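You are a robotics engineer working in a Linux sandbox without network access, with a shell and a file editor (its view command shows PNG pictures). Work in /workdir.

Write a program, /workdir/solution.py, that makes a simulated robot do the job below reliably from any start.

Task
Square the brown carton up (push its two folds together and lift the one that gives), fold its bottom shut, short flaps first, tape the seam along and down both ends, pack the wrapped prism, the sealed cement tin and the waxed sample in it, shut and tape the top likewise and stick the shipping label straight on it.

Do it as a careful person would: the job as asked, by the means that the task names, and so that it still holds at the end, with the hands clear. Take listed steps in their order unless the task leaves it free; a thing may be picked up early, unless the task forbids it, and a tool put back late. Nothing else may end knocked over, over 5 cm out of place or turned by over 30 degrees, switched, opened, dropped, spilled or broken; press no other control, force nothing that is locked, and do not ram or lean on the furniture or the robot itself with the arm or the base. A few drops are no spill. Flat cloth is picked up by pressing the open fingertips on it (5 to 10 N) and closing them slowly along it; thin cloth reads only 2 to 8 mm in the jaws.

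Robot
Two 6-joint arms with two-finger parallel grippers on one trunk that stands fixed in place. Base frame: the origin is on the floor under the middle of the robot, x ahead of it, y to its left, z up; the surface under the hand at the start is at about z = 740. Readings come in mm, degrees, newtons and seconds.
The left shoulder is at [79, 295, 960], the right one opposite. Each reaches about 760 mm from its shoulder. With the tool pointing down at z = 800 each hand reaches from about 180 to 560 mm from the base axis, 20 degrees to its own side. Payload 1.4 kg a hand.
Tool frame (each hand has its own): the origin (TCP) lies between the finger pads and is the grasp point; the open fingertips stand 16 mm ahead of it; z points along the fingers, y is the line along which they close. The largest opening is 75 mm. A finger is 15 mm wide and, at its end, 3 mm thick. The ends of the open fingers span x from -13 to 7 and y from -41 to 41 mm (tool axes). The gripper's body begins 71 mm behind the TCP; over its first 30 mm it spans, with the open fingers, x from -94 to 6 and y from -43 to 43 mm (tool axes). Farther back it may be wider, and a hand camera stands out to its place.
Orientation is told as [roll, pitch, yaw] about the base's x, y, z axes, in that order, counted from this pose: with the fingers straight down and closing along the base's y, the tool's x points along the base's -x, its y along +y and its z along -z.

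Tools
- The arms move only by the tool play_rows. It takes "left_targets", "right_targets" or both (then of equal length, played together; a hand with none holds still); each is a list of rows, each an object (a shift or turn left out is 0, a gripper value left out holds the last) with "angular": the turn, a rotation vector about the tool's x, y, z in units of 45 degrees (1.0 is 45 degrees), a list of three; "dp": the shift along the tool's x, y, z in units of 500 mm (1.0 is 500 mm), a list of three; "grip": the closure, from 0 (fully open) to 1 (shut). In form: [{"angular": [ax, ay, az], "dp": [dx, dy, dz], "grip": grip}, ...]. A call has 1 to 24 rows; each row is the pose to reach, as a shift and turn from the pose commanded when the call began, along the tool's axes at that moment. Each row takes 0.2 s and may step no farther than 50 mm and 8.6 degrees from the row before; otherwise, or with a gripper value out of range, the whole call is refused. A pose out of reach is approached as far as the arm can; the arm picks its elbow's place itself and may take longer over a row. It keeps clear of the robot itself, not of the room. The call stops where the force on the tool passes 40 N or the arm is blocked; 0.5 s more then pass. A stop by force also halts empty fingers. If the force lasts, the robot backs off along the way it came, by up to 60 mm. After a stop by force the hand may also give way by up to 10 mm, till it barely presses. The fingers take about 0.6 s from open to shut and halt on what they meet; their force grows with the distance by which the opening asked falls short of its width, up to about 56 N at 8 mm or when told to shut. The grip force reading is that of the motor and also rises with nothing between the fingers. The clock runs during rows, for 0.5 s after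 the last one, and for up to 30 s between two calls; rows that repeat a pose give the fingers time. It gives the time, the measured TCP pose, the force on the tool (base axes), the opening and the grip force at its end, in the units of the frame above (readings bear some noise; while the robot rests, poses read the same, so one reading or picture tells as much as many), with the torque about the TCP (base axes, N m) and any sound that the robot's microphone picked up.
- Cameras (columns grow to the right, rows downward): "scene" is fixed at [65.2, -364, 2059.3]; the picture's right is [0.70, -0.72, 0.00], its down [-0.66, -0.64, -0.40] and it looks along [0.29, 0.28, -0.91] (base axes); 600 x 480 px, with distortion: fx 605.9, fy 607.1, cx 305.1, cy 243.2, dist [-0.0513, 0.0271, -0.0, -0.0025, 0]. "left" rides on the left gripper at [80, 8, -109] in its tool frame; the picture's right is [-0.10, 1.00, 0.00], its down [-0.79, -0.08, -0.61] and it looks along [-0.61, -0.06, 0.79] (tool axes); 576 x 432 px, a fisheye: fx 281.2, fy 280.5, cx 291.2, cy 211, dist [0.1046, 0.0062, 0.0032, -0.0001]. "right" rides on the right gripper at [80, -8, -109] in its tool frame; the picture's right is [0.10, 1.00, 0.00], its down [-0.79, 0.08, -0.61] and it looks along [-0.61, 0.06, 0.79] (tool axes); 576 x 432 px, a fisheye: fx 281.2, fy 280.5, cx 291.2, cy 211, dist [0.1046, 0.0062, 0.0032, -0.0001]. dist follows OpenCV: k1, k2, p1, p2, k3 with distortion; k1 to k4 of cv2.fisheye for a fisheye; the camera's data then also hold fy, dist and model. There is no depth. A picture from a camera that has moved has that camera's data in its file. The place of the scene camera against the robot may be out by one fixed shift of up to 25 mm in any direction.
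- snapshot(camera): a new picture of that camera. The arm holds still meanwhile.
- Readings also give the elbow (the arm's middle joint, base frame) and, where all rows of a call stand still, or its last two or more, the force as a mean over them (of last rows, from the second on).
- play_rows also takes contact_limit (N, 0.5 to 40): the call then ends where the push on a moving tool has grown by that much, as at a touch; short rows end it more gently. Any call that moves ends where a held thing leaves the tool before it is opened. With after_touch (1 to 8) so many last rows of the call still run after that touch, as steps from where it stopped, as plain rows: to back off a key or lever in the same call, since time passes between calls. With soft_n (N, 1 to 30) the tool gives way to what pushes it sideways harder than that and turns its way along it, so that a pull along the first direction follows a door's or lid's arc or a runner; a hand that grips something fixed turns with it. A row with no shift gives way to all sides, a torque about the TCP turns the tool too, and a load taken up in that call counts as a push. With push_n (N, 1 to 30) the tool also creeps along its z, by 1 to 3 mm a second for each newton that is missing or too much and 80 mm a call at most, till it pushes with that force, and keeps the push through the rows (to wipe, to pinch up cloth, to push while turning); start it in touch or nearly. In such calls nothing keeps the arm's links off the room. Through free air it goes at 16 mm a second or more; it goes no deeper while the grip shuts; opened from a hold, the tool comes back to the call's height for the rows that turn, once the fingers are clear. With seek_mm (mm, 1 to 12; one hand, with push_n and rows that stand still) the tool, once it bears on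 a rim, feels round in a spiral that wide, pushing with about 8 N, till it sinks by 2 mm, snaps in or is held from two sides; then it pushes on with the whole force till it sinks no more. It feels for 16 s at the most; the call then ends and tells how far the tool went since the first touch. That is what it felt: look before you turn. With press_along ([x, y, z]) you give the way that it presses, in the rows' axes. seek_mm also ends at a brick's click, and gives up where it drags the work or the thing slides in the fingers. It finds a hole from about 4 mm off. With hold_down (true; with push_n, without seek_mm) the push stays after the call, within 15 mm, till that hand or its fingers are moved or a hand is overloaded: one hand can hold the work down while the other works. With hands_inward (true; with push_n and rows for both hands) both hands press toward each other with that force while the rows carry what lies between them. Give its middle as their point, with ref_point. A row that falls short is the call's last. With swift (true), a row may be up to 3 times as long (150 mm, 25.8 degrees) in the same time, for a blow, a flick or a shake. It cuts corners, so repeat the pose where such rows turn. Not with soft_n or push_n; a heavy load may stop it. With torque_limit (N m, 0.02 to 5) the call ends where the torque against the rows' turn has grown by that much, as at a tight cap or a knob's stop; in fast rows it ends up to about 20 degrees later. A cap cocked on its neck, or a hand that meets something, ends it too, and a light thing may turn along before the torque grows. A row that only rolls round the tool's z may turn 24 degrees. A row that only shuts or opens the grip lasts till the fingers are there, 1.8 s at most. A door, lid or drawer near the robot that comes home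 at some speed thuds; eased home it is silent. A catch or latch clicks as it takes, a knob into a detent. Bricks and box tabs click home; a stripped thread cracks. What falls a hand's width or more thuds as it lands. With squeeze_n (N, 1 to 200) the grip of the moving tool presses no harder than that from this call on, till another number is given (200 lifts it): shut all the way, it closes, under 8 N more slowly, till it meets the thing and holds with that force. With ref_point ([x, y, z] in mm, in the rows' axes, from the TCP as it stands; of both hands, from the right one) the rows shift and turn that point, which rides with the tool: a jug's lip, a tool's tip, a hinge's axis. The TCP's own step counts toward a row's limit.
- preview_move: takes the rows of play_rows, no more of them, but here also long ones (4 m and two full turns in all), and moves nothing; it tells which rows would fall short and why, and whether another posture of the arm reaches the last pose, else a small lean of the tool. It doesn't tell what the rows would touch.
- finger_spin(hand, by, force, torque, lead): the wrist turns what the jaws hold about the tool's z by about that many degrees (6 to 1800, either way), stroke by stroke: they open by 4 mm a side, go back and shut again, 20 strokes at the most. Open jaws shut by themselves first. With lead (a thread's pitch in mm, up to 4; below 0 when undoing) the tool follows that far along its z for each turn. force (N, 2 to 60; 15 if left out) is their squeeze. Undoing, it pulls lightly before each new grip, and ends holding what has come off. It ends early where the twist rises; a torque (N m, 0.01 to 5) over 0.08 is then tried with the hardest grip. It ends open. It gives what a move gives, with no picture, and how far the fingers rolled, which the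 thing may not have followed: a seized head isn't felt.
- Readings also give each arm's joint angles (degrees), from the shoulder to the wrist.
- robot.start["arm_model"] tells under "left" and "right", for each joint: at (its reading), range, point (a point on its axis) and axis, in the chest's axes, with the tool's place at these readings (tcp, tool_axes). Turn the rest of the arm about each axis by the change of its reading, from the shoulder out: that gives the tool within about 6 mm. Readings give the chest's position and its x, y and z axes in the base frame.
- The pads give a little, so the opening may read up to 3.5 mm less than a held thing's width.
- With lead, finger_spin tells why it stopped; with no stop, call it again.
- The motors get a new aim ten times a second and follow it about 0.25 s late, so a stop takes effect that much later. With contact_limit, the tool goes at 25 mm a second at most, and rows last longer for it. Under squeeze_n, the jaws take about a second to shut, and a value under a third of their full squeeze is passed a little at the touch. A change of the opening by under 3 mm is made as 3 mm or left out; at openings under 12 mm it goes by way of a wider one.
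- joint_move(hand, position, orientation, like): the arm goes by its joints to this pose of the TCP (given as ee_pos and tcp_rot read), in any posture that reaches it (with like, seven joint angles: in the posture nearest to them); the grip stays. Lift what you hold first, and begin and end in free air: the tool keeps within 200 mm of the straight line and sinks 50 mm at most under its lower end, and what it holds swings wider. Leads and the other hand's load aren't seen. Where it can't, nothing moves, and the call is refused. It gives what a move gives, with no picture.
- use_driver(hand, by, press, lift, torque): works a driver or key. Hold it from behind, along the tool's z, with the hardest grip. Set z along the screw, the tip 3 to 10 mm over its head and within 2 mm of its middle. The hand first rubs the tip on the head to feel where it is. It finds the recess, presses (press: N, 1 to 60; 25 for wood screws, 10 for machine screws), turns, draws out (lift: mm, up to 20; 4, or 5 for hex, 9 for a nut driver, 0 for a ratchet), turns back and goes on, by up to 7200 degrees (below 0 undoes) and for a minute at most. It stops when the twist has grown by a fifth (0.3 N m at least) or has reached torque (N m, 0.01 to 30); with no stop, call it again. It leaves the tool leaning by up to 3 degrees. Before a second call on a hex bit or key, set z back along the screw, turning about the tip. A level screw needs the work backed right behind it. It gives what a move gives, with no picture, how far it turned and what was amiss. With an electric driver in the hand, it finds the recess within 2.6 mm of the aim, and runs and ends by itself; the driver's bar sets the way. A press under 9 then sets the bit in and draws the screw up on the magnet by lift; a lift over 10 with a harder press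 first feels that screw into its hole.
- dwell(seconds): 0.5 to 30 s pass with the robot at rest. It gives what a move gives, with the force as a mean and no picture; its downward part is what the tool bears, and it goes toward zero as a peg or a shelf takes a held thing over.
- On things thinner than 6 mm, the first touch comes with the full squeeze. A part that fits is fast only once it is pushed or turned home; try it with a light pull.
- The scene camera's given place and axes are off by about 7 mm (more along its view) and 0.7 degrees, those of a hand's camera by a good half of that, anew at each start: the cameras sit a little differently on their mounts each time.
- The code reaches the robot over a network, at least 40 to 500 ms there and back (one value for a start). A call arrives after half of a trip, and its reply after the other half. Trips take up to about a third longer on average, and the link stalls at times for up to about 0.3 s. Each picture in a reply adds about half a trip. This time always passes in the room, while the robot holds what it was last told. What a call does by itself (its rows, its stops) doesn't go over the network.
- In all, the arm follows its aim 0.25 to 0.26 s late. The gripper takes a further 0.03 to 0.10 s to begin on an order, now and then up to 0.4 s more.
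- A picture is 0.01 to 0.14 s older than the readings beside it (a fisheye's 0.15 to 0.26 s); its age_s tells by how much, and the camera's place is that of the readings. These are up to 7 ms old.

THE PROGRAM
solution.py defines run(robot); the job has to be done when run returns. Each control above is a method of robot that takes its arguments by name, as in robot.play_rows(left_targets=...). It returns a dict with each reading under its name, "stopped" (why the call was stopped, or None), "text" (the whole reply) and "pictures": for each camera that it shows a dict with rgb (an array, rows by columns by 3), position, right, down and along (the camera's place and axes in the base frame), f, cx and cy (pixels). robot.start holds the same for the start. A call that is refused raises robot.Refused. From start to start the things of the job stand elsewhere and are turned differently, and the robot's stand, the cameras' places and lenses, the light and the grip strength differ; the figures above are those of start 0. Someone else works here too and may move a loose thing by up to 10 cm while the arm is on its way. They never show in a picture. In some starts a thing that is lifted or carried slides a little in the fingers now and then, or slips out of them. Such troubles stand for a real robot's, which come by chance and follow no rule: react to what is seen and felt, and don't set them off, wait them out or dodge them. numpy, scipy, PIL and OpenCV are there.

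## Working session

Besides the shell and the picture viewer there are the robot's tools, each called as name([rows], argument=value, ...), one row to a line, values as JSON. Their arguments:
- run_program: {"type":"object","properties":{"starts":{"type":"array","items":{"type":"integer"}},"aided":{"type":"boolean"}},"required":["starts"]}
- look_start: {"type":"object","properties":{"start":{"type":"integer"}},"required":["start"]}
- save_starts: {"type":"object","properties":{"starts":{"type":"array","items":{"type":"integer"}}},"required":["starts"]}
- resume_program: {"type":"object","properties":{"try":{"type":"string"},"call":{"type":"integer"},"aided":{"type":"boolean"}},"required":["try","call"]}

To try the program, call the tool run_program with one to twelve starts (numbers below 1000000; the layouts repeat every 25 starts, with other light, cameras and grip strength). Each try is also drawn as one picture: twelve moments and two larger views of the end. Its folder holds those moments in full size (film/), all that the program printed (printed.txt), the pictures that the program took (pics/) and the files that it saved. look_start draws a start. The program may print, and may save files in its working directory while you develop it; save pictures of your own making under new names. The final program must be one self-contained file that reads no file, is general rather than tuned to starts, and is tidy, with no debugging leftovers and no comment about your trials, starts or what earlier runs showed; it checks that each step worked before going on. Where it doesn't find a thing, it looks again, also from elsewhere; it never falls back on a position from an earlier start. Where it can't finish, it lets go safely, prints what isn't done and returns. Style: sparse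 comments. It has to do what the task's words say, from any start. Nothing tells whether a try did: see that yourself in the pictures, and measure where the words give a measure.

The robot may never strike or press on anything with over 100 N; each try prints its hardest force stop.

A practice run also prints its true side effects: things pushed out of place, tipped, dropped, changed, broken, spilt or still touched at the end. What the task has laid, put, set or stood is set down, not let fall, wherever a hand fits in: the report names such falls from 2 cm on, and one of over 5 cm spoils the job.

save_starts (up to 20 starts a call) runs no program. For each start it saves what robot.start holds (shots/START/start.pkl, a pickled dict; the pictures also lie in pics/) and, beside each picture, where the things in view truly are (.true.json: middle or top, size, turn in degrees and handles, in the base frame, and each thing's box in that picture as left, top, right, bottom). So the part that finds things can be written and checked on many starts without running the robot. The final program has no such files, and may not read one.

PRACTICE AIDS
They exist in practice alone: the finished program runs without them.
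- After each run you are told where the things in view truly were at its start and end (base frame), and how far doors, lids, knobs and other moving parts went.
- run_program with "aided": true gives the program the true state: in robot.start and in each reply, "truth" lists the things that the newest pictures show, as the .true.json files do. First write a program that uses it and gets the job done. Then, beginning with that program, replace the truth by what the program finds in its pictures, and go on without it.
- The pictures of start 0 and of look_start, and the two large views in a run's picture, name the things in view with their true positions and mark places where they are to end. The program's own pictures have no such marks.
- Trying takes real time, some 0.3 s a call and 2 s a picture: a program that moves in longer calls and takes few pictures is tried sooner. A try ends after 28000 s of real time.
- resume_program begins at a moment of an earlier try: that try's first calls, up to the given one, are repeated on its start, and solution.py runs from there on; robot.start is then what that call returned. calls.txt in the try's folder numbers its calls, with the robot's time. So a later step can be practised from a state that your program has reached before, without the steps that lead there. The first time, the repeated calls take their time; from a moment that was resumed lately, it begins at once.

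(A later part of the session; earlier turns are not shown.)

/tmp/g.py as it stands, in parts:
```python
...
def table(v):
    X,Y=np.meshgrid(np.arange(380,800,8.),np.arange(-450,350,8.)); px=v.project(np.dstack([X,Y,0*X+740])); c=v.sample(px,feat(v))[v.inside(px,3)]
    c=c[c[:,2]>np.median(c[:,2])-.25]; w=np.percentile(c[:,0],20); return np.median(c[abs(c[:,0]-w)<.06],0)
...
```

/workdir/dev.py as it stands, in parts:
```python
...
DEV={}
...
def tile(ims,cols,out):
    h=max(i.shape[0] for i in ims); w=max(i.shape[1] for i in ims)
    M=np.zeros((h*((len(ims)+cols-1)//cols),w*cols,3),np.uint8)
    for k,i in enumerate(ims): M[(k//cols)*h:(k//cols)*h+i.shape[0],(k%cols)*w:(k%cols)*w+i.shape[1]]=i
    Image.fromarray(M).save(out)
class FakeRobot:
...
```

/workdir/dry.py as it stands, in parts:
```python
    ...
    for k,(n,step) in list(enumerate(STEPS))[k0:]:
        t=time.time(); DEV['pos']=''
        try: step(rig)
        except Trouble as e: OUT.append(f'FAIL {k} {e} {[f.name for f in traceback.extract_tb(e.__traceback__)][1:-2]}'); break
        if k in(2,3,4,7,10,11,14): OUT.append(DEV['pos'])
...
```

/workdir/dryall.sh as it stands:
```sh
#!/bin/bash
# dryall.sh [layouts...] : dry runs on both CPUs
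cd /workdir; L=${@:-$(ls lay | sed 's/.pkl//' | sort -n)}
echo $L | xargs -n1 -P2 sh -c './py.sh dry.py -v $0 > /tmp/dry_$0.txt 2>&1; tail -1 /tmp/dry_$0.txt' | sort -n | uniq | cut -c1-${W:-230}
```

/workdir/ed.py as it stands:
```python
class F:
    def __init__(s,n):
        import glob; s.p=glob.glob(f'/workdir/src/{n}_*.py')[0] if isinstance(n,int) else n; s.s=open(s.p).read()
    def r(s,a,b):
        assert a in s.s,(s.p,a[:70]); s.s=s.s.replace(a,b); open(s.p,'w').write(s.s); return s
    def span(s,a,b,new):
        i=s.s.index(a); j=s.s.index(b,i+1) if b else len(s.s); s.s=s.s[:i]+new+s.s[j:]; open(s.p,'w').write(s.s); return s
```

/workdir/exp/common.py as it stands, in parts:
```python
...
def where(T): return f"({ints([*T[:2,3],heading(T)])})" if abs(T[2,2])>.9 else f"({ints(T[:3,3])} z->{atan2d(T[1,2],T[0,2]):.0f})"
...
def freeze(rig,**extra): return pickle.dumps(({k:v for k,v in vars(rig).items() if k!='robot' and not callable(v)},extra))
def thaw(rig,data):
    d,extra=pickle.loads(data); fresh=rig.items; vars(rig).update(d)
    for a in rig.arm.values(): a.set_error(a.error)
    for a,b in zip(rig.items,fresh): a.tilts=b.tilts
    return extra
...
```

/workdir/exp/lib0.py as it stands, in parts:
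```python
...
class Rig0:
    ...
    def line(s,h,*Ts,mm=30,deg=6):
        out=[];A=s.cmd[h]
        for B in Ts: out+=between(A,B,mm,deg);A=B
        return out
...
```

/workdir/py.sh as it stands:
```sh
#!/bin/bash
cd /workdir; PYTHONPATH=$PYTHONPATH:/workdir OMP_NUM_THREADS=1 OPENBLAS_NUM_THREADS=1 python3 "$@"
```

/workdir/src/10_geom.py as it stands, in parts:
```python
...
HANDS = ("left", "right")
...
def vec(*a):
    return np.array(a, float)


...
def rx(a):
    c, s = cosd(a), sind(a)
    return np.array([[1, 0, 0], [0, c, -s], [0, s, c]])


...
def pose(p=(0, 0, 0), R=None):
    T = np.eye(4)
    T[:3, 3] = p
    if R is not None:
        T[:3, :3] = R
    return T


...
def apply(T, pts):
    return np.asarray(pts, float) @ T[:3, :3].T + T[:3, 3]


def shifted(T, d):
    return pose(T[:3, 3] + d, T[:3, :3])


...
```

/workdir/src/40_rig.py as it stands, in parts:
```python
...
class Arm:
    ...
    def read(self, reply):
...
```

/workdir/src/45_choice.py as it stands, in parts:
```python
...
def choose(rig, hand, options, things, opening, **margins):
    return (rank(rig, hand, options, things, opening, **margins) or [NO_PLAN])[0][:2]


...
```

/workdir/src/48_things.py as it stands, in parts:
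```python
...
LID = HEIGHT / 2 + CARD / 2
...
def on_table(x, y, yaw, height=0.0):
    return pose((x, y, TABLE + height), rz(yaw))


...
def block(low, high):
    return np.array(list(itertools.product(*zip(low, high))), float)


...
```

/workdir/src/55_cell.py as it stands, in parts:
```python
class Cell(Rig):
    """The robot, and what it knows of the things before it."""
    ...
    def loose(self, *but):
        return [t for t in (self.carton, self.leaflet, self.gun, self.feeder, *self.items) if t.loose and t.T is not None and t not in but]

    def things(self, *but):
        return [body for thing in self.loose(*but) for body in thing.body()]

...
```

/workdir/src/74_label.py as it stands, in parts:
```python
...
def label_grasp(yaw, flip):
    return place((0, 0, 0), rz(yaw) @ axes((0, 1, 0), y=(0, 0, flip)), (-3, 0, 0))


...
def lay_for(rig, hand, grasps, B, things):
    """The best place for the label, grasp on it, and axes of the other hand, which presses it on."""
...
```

```bash
cd /workdir && python3 - <<'E'
from ed import F
F('dry.py').r("t=time.time(); DEV['pos']=''","t=time.time(); DEV['pos']=''; open(f'/tmp/st_{name.split(\"/\")[-1]}_{k}.pkl','wb').write(freeze(rig,k=k))").r("[1:-2]}'); break","[1:-2]}'); open(f'/tmp/st_{name.split(\"/\")[-1]}_f.pkl','wb').write(freeze(rig,k=k)); break")
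open('dev.py','a').write('''
def state(n,k=None):
    rig=Cell(FakeRobot(20)); thaw(rig,open(f'/workdir/lay/{n}.pkl' if k is None else f'/tmp/st_{n}_{k}.pkl' if isinstance(n,int) else f'/workdir/runs/{n}/mark{k}.pkl','rb').read()); return rig
def plan_view(rig,title='',S=3.5):
    im=np.full((int(800/S),int(1400/S),3),255,np.uint8); P=lambda p:np.array([(650-p[...,1])/S,(900-p[...,0])/S]).T.astype(np.int32)
    for x in range(200,900,100): cv2.line(im,P(vec(x,650)),P(vec(x,-750)),(215,215,215) if x!=500 else (150,150,150))
    for y in range(-700,700,100): cv2.line(im,P(vec(100,y)),P(vec(900,y)),(215,215,215) if y else (150,150,150))
    cv2.polylines(im,[P(rig.table[:,0])],True,(0,0,255))
    for t in rig.loose():
        for b in t.boxes: cv2.polylines(im,[cv2.convexHull(P(apply(t.T,block(*b))))],True,(200,0,0))
    cv2.putText(im,str(title),(2,14),0,.5,(0,0,0)); return im
def grid(f,xs,ys,hs):
    print('    ',*[f'{y:7d}' for y in ys])
    for x in xs:
        print(f'{x:4d}',*[(lambda c,h:f'{min(c,999):3.0f}/{h:<3d}'[:7] if c<1e9 else '   .   ')(*min((f(x,y,h),abs(h)) for h in hs)) for y in ys])
''')
E
./dryall.sh 0 3 4 5 8 14 21 24 >/dev/null; cat > /tmp/t1.py <<'E'
exec(open('/workdir/dev.py').read())
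tile([plan_view(state(*a),a) for a in [(1,),(11,),(3,),(21,),(0,'f'),(4,'f'),(5,'f'),(8,'f'),(24,'f')]],3,'v/a.png')
E
./py.sh /tmp/t1.py
```

```text
(no output)
```

View /workdir/v/a.png

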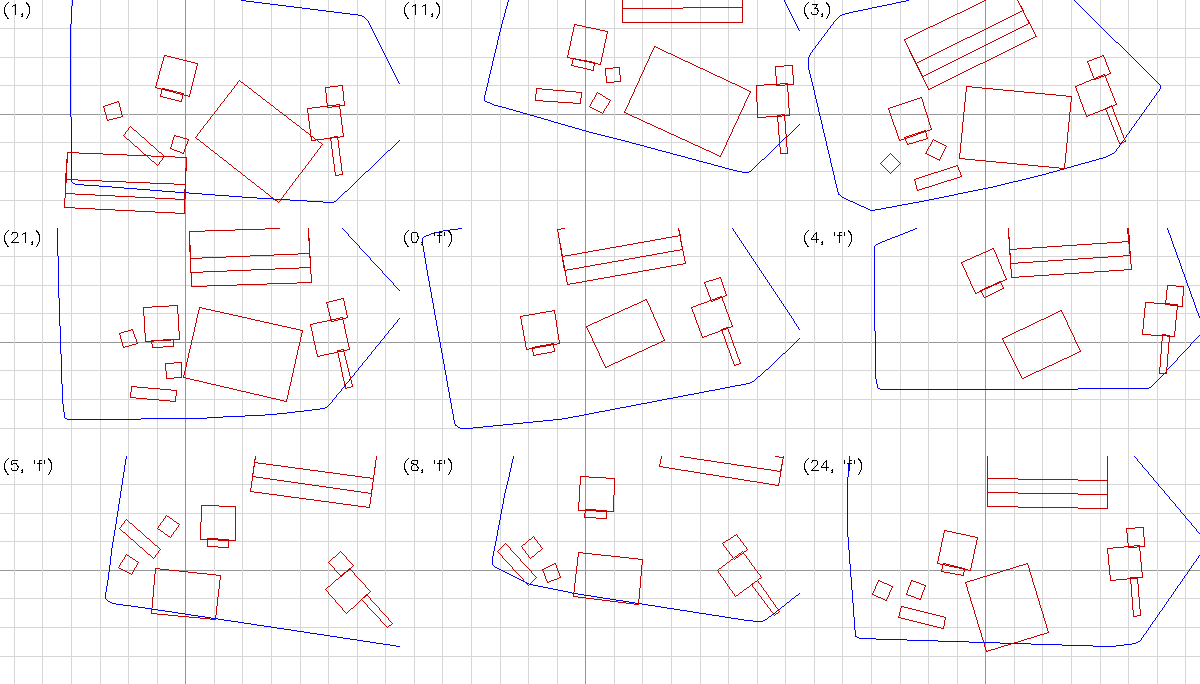

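```bash
cd /workdir && cat > /tmp/t1.py <<'E'
exec(open('/workdir/dev.py').read())
for n in (0,3,4,21,9,22,13,16,8,11):
    rig=state(n); out=[]
    for h in HANDS:
        for p in (0,25):
            ok=[]
            for flip in (1,-1):
                g=[]
                for yaw in range(-80,81,10):
                    P=rig.feeder.T@pose((0,-56,0),rx(-p))@label_grasp(yaw,flip); F=rig.feeder.T[:3,:3]
                    c=choose(rig,h,[(0,[P@pose((0,0,-45)),P,shifted(P,F@(0,-70,70))],1)],rig.things(rig.feeder,rig.carton,*rig.items),24)[0]
                    if c<25: g.append(yaw)
                if g: ok.append(f'f{flip}:{g[0]}..{g[-1]}')
            if ok: out.append(f'{h[0]}{p} '+' '.join(ok))
    print(n,where(rig.feeder.T),' | '.join(out))
rig=state(20)
for h,yaw,flip in (('left',-40,-1),('left',0,-1),('left',40,-1),('left',-40,1),('left',0,1),('right',40,-1),('right',40,1)):
    print(h,yaw,flip); grid(lambda x,y,a:lay_for(rig,h,[(0,label_grasp(yaw,flip))],on_table(x,y,a,LID),[])[0],(520,450,380),(60,-30,-120,-210),(-20,-50,-80,-110,-140))
E
./py.sh /tmp/t1.py
```

```text
0 (517 155 -80) l25 f1:-30..40 f-1:-70..-10 | r0 f1:60..80 f-1:80..80 | r25 f1:10..70 f-1:-10..80
3 (459 256 -72) l25 f1:-10..40 f-1:-70..-70 | r0 f1:30..80 f-1:60..80 | r25 f1:10..70 f-1:0..80
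4 (725 -6 -66) l0 f1:-80..-30 f-1:-80..0 | l25 f1:-80..-30 f-1:-70..-30 | r0 f1:-60..30 f-1:-30..40 | r25 f1:-50..30 f-1:-30..40
21 (539 83 -87) l25 f1:-80..30 f-1:-70..0 | r0 f1:70..80 | r25 f1:10..70 f-1:-20..80
9 (575 66 -92) l0 f-1:-70..-70 | l25 f1:-80..40 f-1:-70..10 | r0 f1:-10..80 f-1:0..20 | r25 f1:10..70 f-1:-10..80
22 (584 293 -68) l25 f1:-80..40 f-1:-70..10 | r0 f1:10..30 f-1:30..60 | r25 f1:0..30 f-1:30..60
13 (500 337 -61) l25 f1:-20..40 f-1:-70..0 | r0 f1:0..40 f-1:30..70 | r25 f1:-10..40 f-1:20..70
16 (530 303 -76) l25 f1:-60..50 f-1:-60..20 | r0 f1:10..50 f-1:40..80 | r25 f1:10..60 f-1:30..80
8 (740 -37 -92) l0 f1:-70..-10 f-1:-50..20 | l25 f1:-70..-10 f-1:-50..10 | r0 f1:-30..60 f-1:-10..80 | r25 f1:-20..60 f-1:0..80
11 (718 -1 -102) l0 f1:-70..20 f-1:-50..40 | l25 f1:-70..20 f-1:-50..30 | r0 f1:-20..70 f-1:10..80 | r25 f1:10..70 f-1:10..80
left -40 -1
          60     -30    -120    -210
 520  12/20    5/20    2/50    5/20 
 450   5/20    2/20    0/50    0/50 
 380   2/20    1/20    0/50    0/20 
left 0 -1
          60     -30    -120    -210
 520   5/50    1/80    1/80    1/80 
 450   1/50    1/50    0/80    0/80 
 380   1/50    0/50    0/50    0/50 
left 40 -1
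          60     -30    -120    -210
 520   5/50    1/80    1/80    0/110
 450   1/50    1/50    0/80    0/80 
 380   1/80    0/50    0/80    0/80 
left -40 1
          60     -30    -120    -210
 520  12/20    5/20    2/50    2/50 
 450   5/20    1/50    0/50    1/20 
 380   6/20    0/50    0/20    0/20 
left 0 1
          60     -30    -120    -210
 520   5/50    4/50    2/50    1/80 
 450   1/50    1/50    0/80    0/80 
 380   2/20    0/50    0/20    0/50 
right 40 -1
          60     -30    -120    -210
 520   3/140   4/140    .       .   
 450   1/140   3/140  19/20     .   
 380   0/140   0/140   6/20     .   
right 40 1
          60     -30    -120    -210
 520   3/140   6/140  21/140    .   
 450   1/140   3/140  15/140  20/140
 380   0/140   1/140  13/140  16/140
```

```bash
cd /workdir && ls && wc -l src/*
```

```text
__pycache__
crop.py
dev.py
dry.py
dryall.sh
ed.py
exp
lay
mk.sh
mont.py
old
pics
py.sh
runs
shots
show.sh
solution.py
src
start0
v
zoom.py
   195 src/10_geom.py
    68 src/20_cam.py
    77 src/30_space.py
   392 src/40_rig.py
    87 src/45_choice.py
   194 src/48_things.py
   242 src/50_sight.py
    98 src/52_calib.py
   145 src/55_cell.py
   315 src/57_move.py
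   152 src/60_square.py
   185 src/65_fold.py
   186 src/70_tape.py
    91 src/72_pack.py
   114 src/74_label.py
    63 src/80_job.py
  2604 total
```

```bash
cd /workdir && cat src/10_geom.py src/30_space.py src/45_choice.py
```

```text
import functools
import heapq
import itertools
import math
import re

import cv2
import numpy as np
from scipy.spatial.distance import cdist
from scipy.spatial.transform import Rotation

HANDS = ("left", "right")
SIDE = {"left": -1.0, "right": 1.0}
TABLE = 740.0
UP = np.array([0.0, 0.0, 1.0])
DOWN_AXES = np.diag([-1.0, 1.0, -1.0])
LEVEL_AXES = np.array([[0.0, 0, 1], [0, 1, 0], [-1, 0, 0]])
JOINT_LOW = np.array([-148.0, -88, 15, -88, 2, -118])
JOINT_HIGH = np.array([173.0, 118, 175, 88, 178, 118])
UPPER_ARM, FOREARM, FORE_BEND = 264.0, math.hypot(245, 60), math.degrees(math.atan2(60, 245))
WRIST_LINK = 74.0
TCP_FROM_WRIST = np.array([44.0, 0.0, 166.3])


def vec(*a):
    return np.array(a, float)


def unit(v):
    v = np.asarray(v, float)
    return v / np.linalg.norm(v)


def norm(v):
    return float(np.linalg.norm(v))


def limited(v, most):
    return v * min(1, most / (norm(v) + 1e-9))


def sind(a):
    return math.sin(math.radians(a))


def cosd(a):
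    return math.cos(math.radians(a))


def atan2d(y, x):
    return math.degrees(math.atan2(y, x))


def wrap(a, period=360.0):
    return (a + period / 2) % period - period / 2


def rx(a):
    c, s = cosd(a), sind(a)
    return np.array([[1, 0, 0], [0, c, -s], [0, s, c]])


def ry(a):
    c, s = cosd(a), sind(a)
    return np.array([[c, 0, s], [0, 1, 0], [-s, 0, c]])


def rz(a):
    c, s = cosd(a), sind(a)
    return np.array([[c, -s, 0], [s, c, 0], [0, 0, 1]])


def rotvec(r):
    return cv2.Rodrigues(np.radians(np.asarray(r, float)))[0]


def rotlog(R):
    return Rotation.from_matrix(R).as_rotvec(degrees=True)


def pose(p=(0, 0, 0), R=None):
    T = np.eye(4)
    T[:3, 3] = p
    if R is not None:
        T[:3, :3] = R
    return T


def inv(T):
    return pose(-T[:3, :3].T @ T[:3, 3], T[:3, :3].T)


def apply(T, pts):
    return np.asarray(pts, float) @ T[:3, :3].T + T[:3, 3]


def shifted(T, d):
    return pose(T[:3, 3] + d, T[:3, :3])


def turned(T, R, about):
    about = np.asarray(about, float)
    return pose(about + R @ (T[:3, 3] - about), R @ T[:3, :3])


def axes(z, x=None, y=None):
    """Rotation whose z is given and whose x (or y) lies nearest to the given one."""
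    z = unit(z)
    if x is None:
        x = np.cross(y, z)
    x = unit(np.asarray(x, float) - z * np.dot(x, z))
    return np.column_stack([x, np.cross(z, x), z])


def place(point, R, at=(0, 0, 0)):
    """Pose with axes R that brings its own point `at` to `point`."""
    return pose(np.asarray(point, float) - R @ np.asarray(at, float), R)


def blend(A, B, t):
    R = A[:3, :3] @ rotvec(t * rotlog(A[:3, :3].T @ B[:3, :3]))
    return pose(A[:3, 3] + t * (B[:3, 3] - A[:3, 3]), R)


def gap(A, B):
    return norm(A[:3, 3] - B[:3, 3]), norm(rotlog(A[:3, :3].T @ B[:3, :3]))


def arm_base(hand):
    return vec(60, -300 * SIDE[hand], 960)


def arm_chain(hand, q):
    """Shoulder, elbow, wrist pitch point, wrist centre and the TCP's pose."""
    s = SIDE[hand]
    Y = rz(s * q[0])
    shoulder = arm_base(hand) + Y @ vec(20, 0, 0)
    elbow = shoulder + Y @ ry(q[1]) @ vec(0, 0, UPPER_ARM)
    pitch = elbow + Y @ ry(q[1] + q[2] - 90) @ vec(245, 0, 60)
    P = Y @ ry(q[1] + q[2] + q[3] - 90)
    wrist = pitch + P[:, 0] * WRIST_LINK
    R = P @ rz(-s * (q[4] - 90)) @ rx(s * q[5]) @ LEVEL_AXES
    return shoulder, elbow, pitch, wrist, pose(wrist + R @ TCP_FROM_WRIST, R)


def fk(hand, q):
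    return arm_chain(hand, q)[4]


def ik(hand, T):
    """Joint angles for a pose, and the degrees to spare at the nearest limit (below 0: out of reach)."""
    s = SIDE[hand]
    R = T[:3, :3]
    w = T[:3, 3] - R @ TCP_FROM_WRIST - arm_base(hand)
    yaw = atan2d(w[1], w[0])
    M = rz(-yaw) @ R @ LEVEL_AXES.T
    swing = math.degrees(math.asin(max(-1.0, min(1.0, M[1, 0]))))
    pitch = wrap(atan2d(-M[2, 0], M[0, 0]) - 45) + 45
    roll = atan2d(-M[1, 2], M[1, 1])
    r = math.hypot(w[0], w[1]) - 20 - WRIST_LINK * cosd(pitch)
    z = w[2] + WRIST_LINK * sind(pitch)
    d = math.hypot(r, z)
    c = (d * d - UPPER_ARM ** 2 - FOREARM ** 2) / (2 * UPPER_ARM * FOREARM)
    bend = math.degrees(math.acos(max(-1.0, min(1.0, c))))
    lean = atan2d(r, z) - atan2d(FOREARM * sind(bend), UPPER_ARM + FOREARM * cosd(bend))
    elbow = bend + FORE_BEND
    q = vec(s * yaw, lean, elbow, pitch + 90 - lean - elbow, 90 - s * swing, s * roll)
    spare = min((q - JOINT_LOW).min(), (JOINT_HIGH - q).min())
    if c > 1:
        spare = min(spare, UPPER_ARM + FOREARM - d - 1)
    return q, spare


def read_pose(reply, hand):
    r = reply[hand + "_tcp_rot"]
    return pose(reply[hand + "_ee_pos"], rz(r[2]) @ ry(r[1]) @ rx(r[0]) @ DOWN_AXES)


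def read_joints(reply, hand):
    return np.delete(np.array(reply[hand + "_joint angles"], float), 2)


def told_angles(R):
    return Rotation.from_matrix(R @ DOWN_AXES).as_euler("xyz", degrees=True)


def jacobian(hand, q):
    """Motion of the TCP (m, rad) for a radian of each joint."""
    shoulder, elbow, pitch, wrist, T = arm_chain(hand, q)
    s = SIDE[hand]
    across = rz(s * q[0])[:, 1]
    over = np.cross(wrist - pitch, across) / WRIST_LINK
    points = np.array([arm_base(hand), shoulder, elbow, pitch, wrist, wrist])
    turns = np.array([s * UP, across, across, across, -s * over, s * T[:3, 2]])
    return np.vstack([np.cross(turns, T[:3, 3] - points).T / 1000, turns.T])


# Finger cross-sections in tool axes: z, x from, x to, thickness.
FINGER = [(16, -11, 5, 3), (6, -14, 7, 5), (-6, -19, 7, 7), (-20, -28, 7, 12), (-35, -43, 7, 19),
          (-45, -58, 8, 31), (-55, -80, 8, 32), (-66, -80, 8, 32)]
SHUT_FINGERS = np.array([(max(x, -14), side * thick, z) for a, b in zip(FINGER[:5], FINGER[1:]) for z, *ends, thick in np.linspace(a, b, 8)
                         for x in ends for side in (-1, 1)])
TIP = vec(-3, 0, 16)
CAMERA_AT = {h: vec(80, -8 * SIDE[h], -109) for h in HANDS}


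@functools.lru_cache(maxsize=None)
def hand_balls(hand, opening):
    """Balls (x, y, z, radius) that cover a gripper, in tool axes."""
    balls = []
    for z, x0, x1, thick in FINGER:
        for side in (-1, 1):
            for x in np.linspace(x0, x1, 2 + int((x1 - x0) / 25)):
                balls.append((x, side * opening / 2, z, 0))
                balls.append((x, side * (opening / 2 + thick * (1 if x > -50 else 0.5)), z, 0))
    balls += [(x, y, -76, 7) for x in (-87, -65, -44, -22, -1) for y in (-38, -13, 13, 38)]
    balls += [(-80, y, -95, 13) for y in (-12, 12)]
    balls += [(-44, 0, z, 30) for z in (-105, -125, -145, -166, -180)]
    balls += [(x, CAMERA_AT[hand][1], -127, 7) for x in (-5, 15, 35, 55)]
    balls.append((*(CAMERA_AT[hand] + vec(5, 0, -13)), 16))
    return np.array(balls, float)


def arm_balls(hand, q):
    """Balls that cover the wrist and the links, in the base frame."""
    shoulder, elbow, pitch, wrist, _ = arm_chain(hand, q)
    across = rz(SIDE[hand] * q[0])[:, 1]
    ahead = (wrist - pitch) / WRIST_LINK
    over = np.cross(ahead, across)
    balls = [(*(wrist + over * 45), 34), (*(wrist + over * 65), 32), (*(wrist + over * 45 - ahead * 35), 34)]
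    balls += [(*(pitch + across * s), 36) for s in (-14, 14)]
    crook = elbow + rotvec(across * (q[1] + q[2] - 90)) @ UP * 60
    balls += [(*(crook + (pitch - crook) * t), 34) for t in np.linspace(0, 0.86, 7)]
    balls += [(*(elbow + (pitch - elbow) * t), 64 - 22 * t) for t in (0, 0.25, 0.5, 0.75)]
    balls += [(*(shoulder + (elbow - shoulder) * t), 46) for t in (0.5, 0.75)]
    return np.array(balls)


class Box:
    def __init__(self, T, low, high):
        low, high = np.asarray(low, float), np.asarray(high, float)
        self.R, self.mid, self.half = T[:3, :3], apply(T, (low + high) / 2), np.abs(high - low) / 2

    def distance(self, pts):
        d = np.abs((pts - self.mid) @ self.R) - self.half
        return np.linalg.norm(np.maximum(d, 0), axis=-1) + np.minimum(d.max(-1), 0)


class Drum:
    def __init__(self, xy, radius, top):
        self.xy, self.radius, self.top = np.asarray(xy, float), radius, top

    def distance(self, pts):
        a = np.linalg.norm(pts[..., :2] - self.xy, axis=-1) - self.radius
        b = pts[..., 2] - self.top
        return np.hypot(np.maximum(a, 0), np.maximum(b, 0)) + np.minimum(np.maximum(a, b), 0)


class Balls:
    def __init__(self, balls):
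        self.balls = balls

    def distance(self, pts):
        return (cdist(pts, self.balls[:, :3]) - self.balls[:, 3]).min(-1)


def moved(T, balls):
    return np.column_stack([apply(T, balls[:, :3]), balls[:, 3]])


def room(balls, things):
    return min([float((t.distance(balls[:, :3]) - balls[:, 3]).min()) for t in things] + [999.0])


NO_PLAN = (math.inf, None)


def cheapest(plans):
    return min([NO_PLAN, *plans], key=lambda plan: plan[0])


def strain(q, spare):
    """How awkward a posture is: near a limit, stretched out, or with the wrist's axes in line."""
    return max(0, 10 - spare) ** 2 / 4 + max(0, 62 - q[2]) ** 2 / 40 + max(0, abs(q[4] - 90) - 58) ** 2 / 20


def rank(rig, hand, options, things, opening, count=1, clear=15.0, least=2.0):
    """The best of the options (cost, poses, value). A pose may come with things of its own, which it may touch."""
    arm, ranked = rig.arm[hand], []
    for cost, poses, value in options:
        joints, steps, worst = [], [], 0.0
        for step in poses:
            steps.append(step if isinstance(step, tuple) else (step, []))
            q, spare = arm.solve(steps[-1][0])
            if spare < 2 or (joints and np.abs(q - joints[-1]).max() > 75):
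                break
            joints.append(q)
            worst = max(worst, strain(q, spare))
        else:
            ranked.append((cost + worst, len(ranked), joints, steps, value))
    best = []
    for cost, _, joints, steps, value in sorted(ranked):
        if len(best) == count and cost >= best[-1][0]:
            break
        tight = clear
        for q, (T, touched) in zip(joints, steps):
            balls = arm.balls(q, opening)
            relief = np.maximum(0, clear + 2 - 0.13 * np.linalg.norm((balls[:, :3] - apply(T, TIP)) @ T[:3, ::2], axis=1))
            tight = min(tight, room(balls, list(things) + TRUNK), room(balls - np.outer(relief, (0, 0, 0, 1)), touched + [TABLE_TOP]))
            if tight < least or not rig.unfolded(hand, q):
                break
        else:
            best = sorted(best + [(cost + (clear - tight) ** 2 / 4, value, joints)], key=lambda b: b[0])[:count]
    return best


def choose(rig, hand, options, things, opening, **margins):
    return (rank(rig, hand, options, things, opening, **margins) or [NO_PLAN])[0][:2]


def choose_pair(rig, options, things, openings=(0, 0)):
    """The best options for both hands at once: they have to keep clear of each other, too."""
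    found, best = [], NO_PLAN
    for h, opening in zip(HANDS, openings):
        found.append([(cost, value, [rig.arm[h].bulk(q, opening) for q in joints])
                      for cost, value, joints in rank(rig, h, options(h), things, opening, 8)])
        if not found[-1]:
            return best
    for a in found[0]:
        for b in found[1]:
            if a[0] + b[0] < best[0]:
                tight = min(room(one.balls, [other]) for one, other in zip(a[2], b[2]))
                cost = a[0] + b[0] + max(0, 25 - tight) ** 2 / 20
                if tight > 0 and cost < best[0]:
                    best = (cost, {"left": a[1], "right": b[1]})
    return best


def tip_on(point, R, toward, opening=0.0):
    """Pose whose fingertips' middle lies over `point`, their foremost corner in the plane there."""
    lead = np.abs(toward @ R[:, :2]) @ (8, opening / 2 + 3)
    return place(point - toward * lead, R, TIP)


def leaning(rng, direction, most, least=0.0):
    """A random tool orientation within so many degrees of a direction."""
    slant = math.sqrt(rng.uniform(least ** 2, most ** 2))
    return axes(direction, x=(0.3, 0.5, 0.7)) @ rz(rng.uniform(0, 360)) @ ry(slant) @ rz(rng.uniform(0, 360))


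def search(rng, cost, start, spread, tries):
    """A random descent on cost(x), which gives (cost, value)."""
    x, best = np.array(start, float), cost(np.array(start, float))
    for k in range(tries):
        y = x + rng.normal(0, spread) * (1 - 0.8 * k / tries) * (rng.random(len(x)) < 0.7)
        found = cost(y)
        if found[0] < best[0]:
            x, best = y, found
    return best
```

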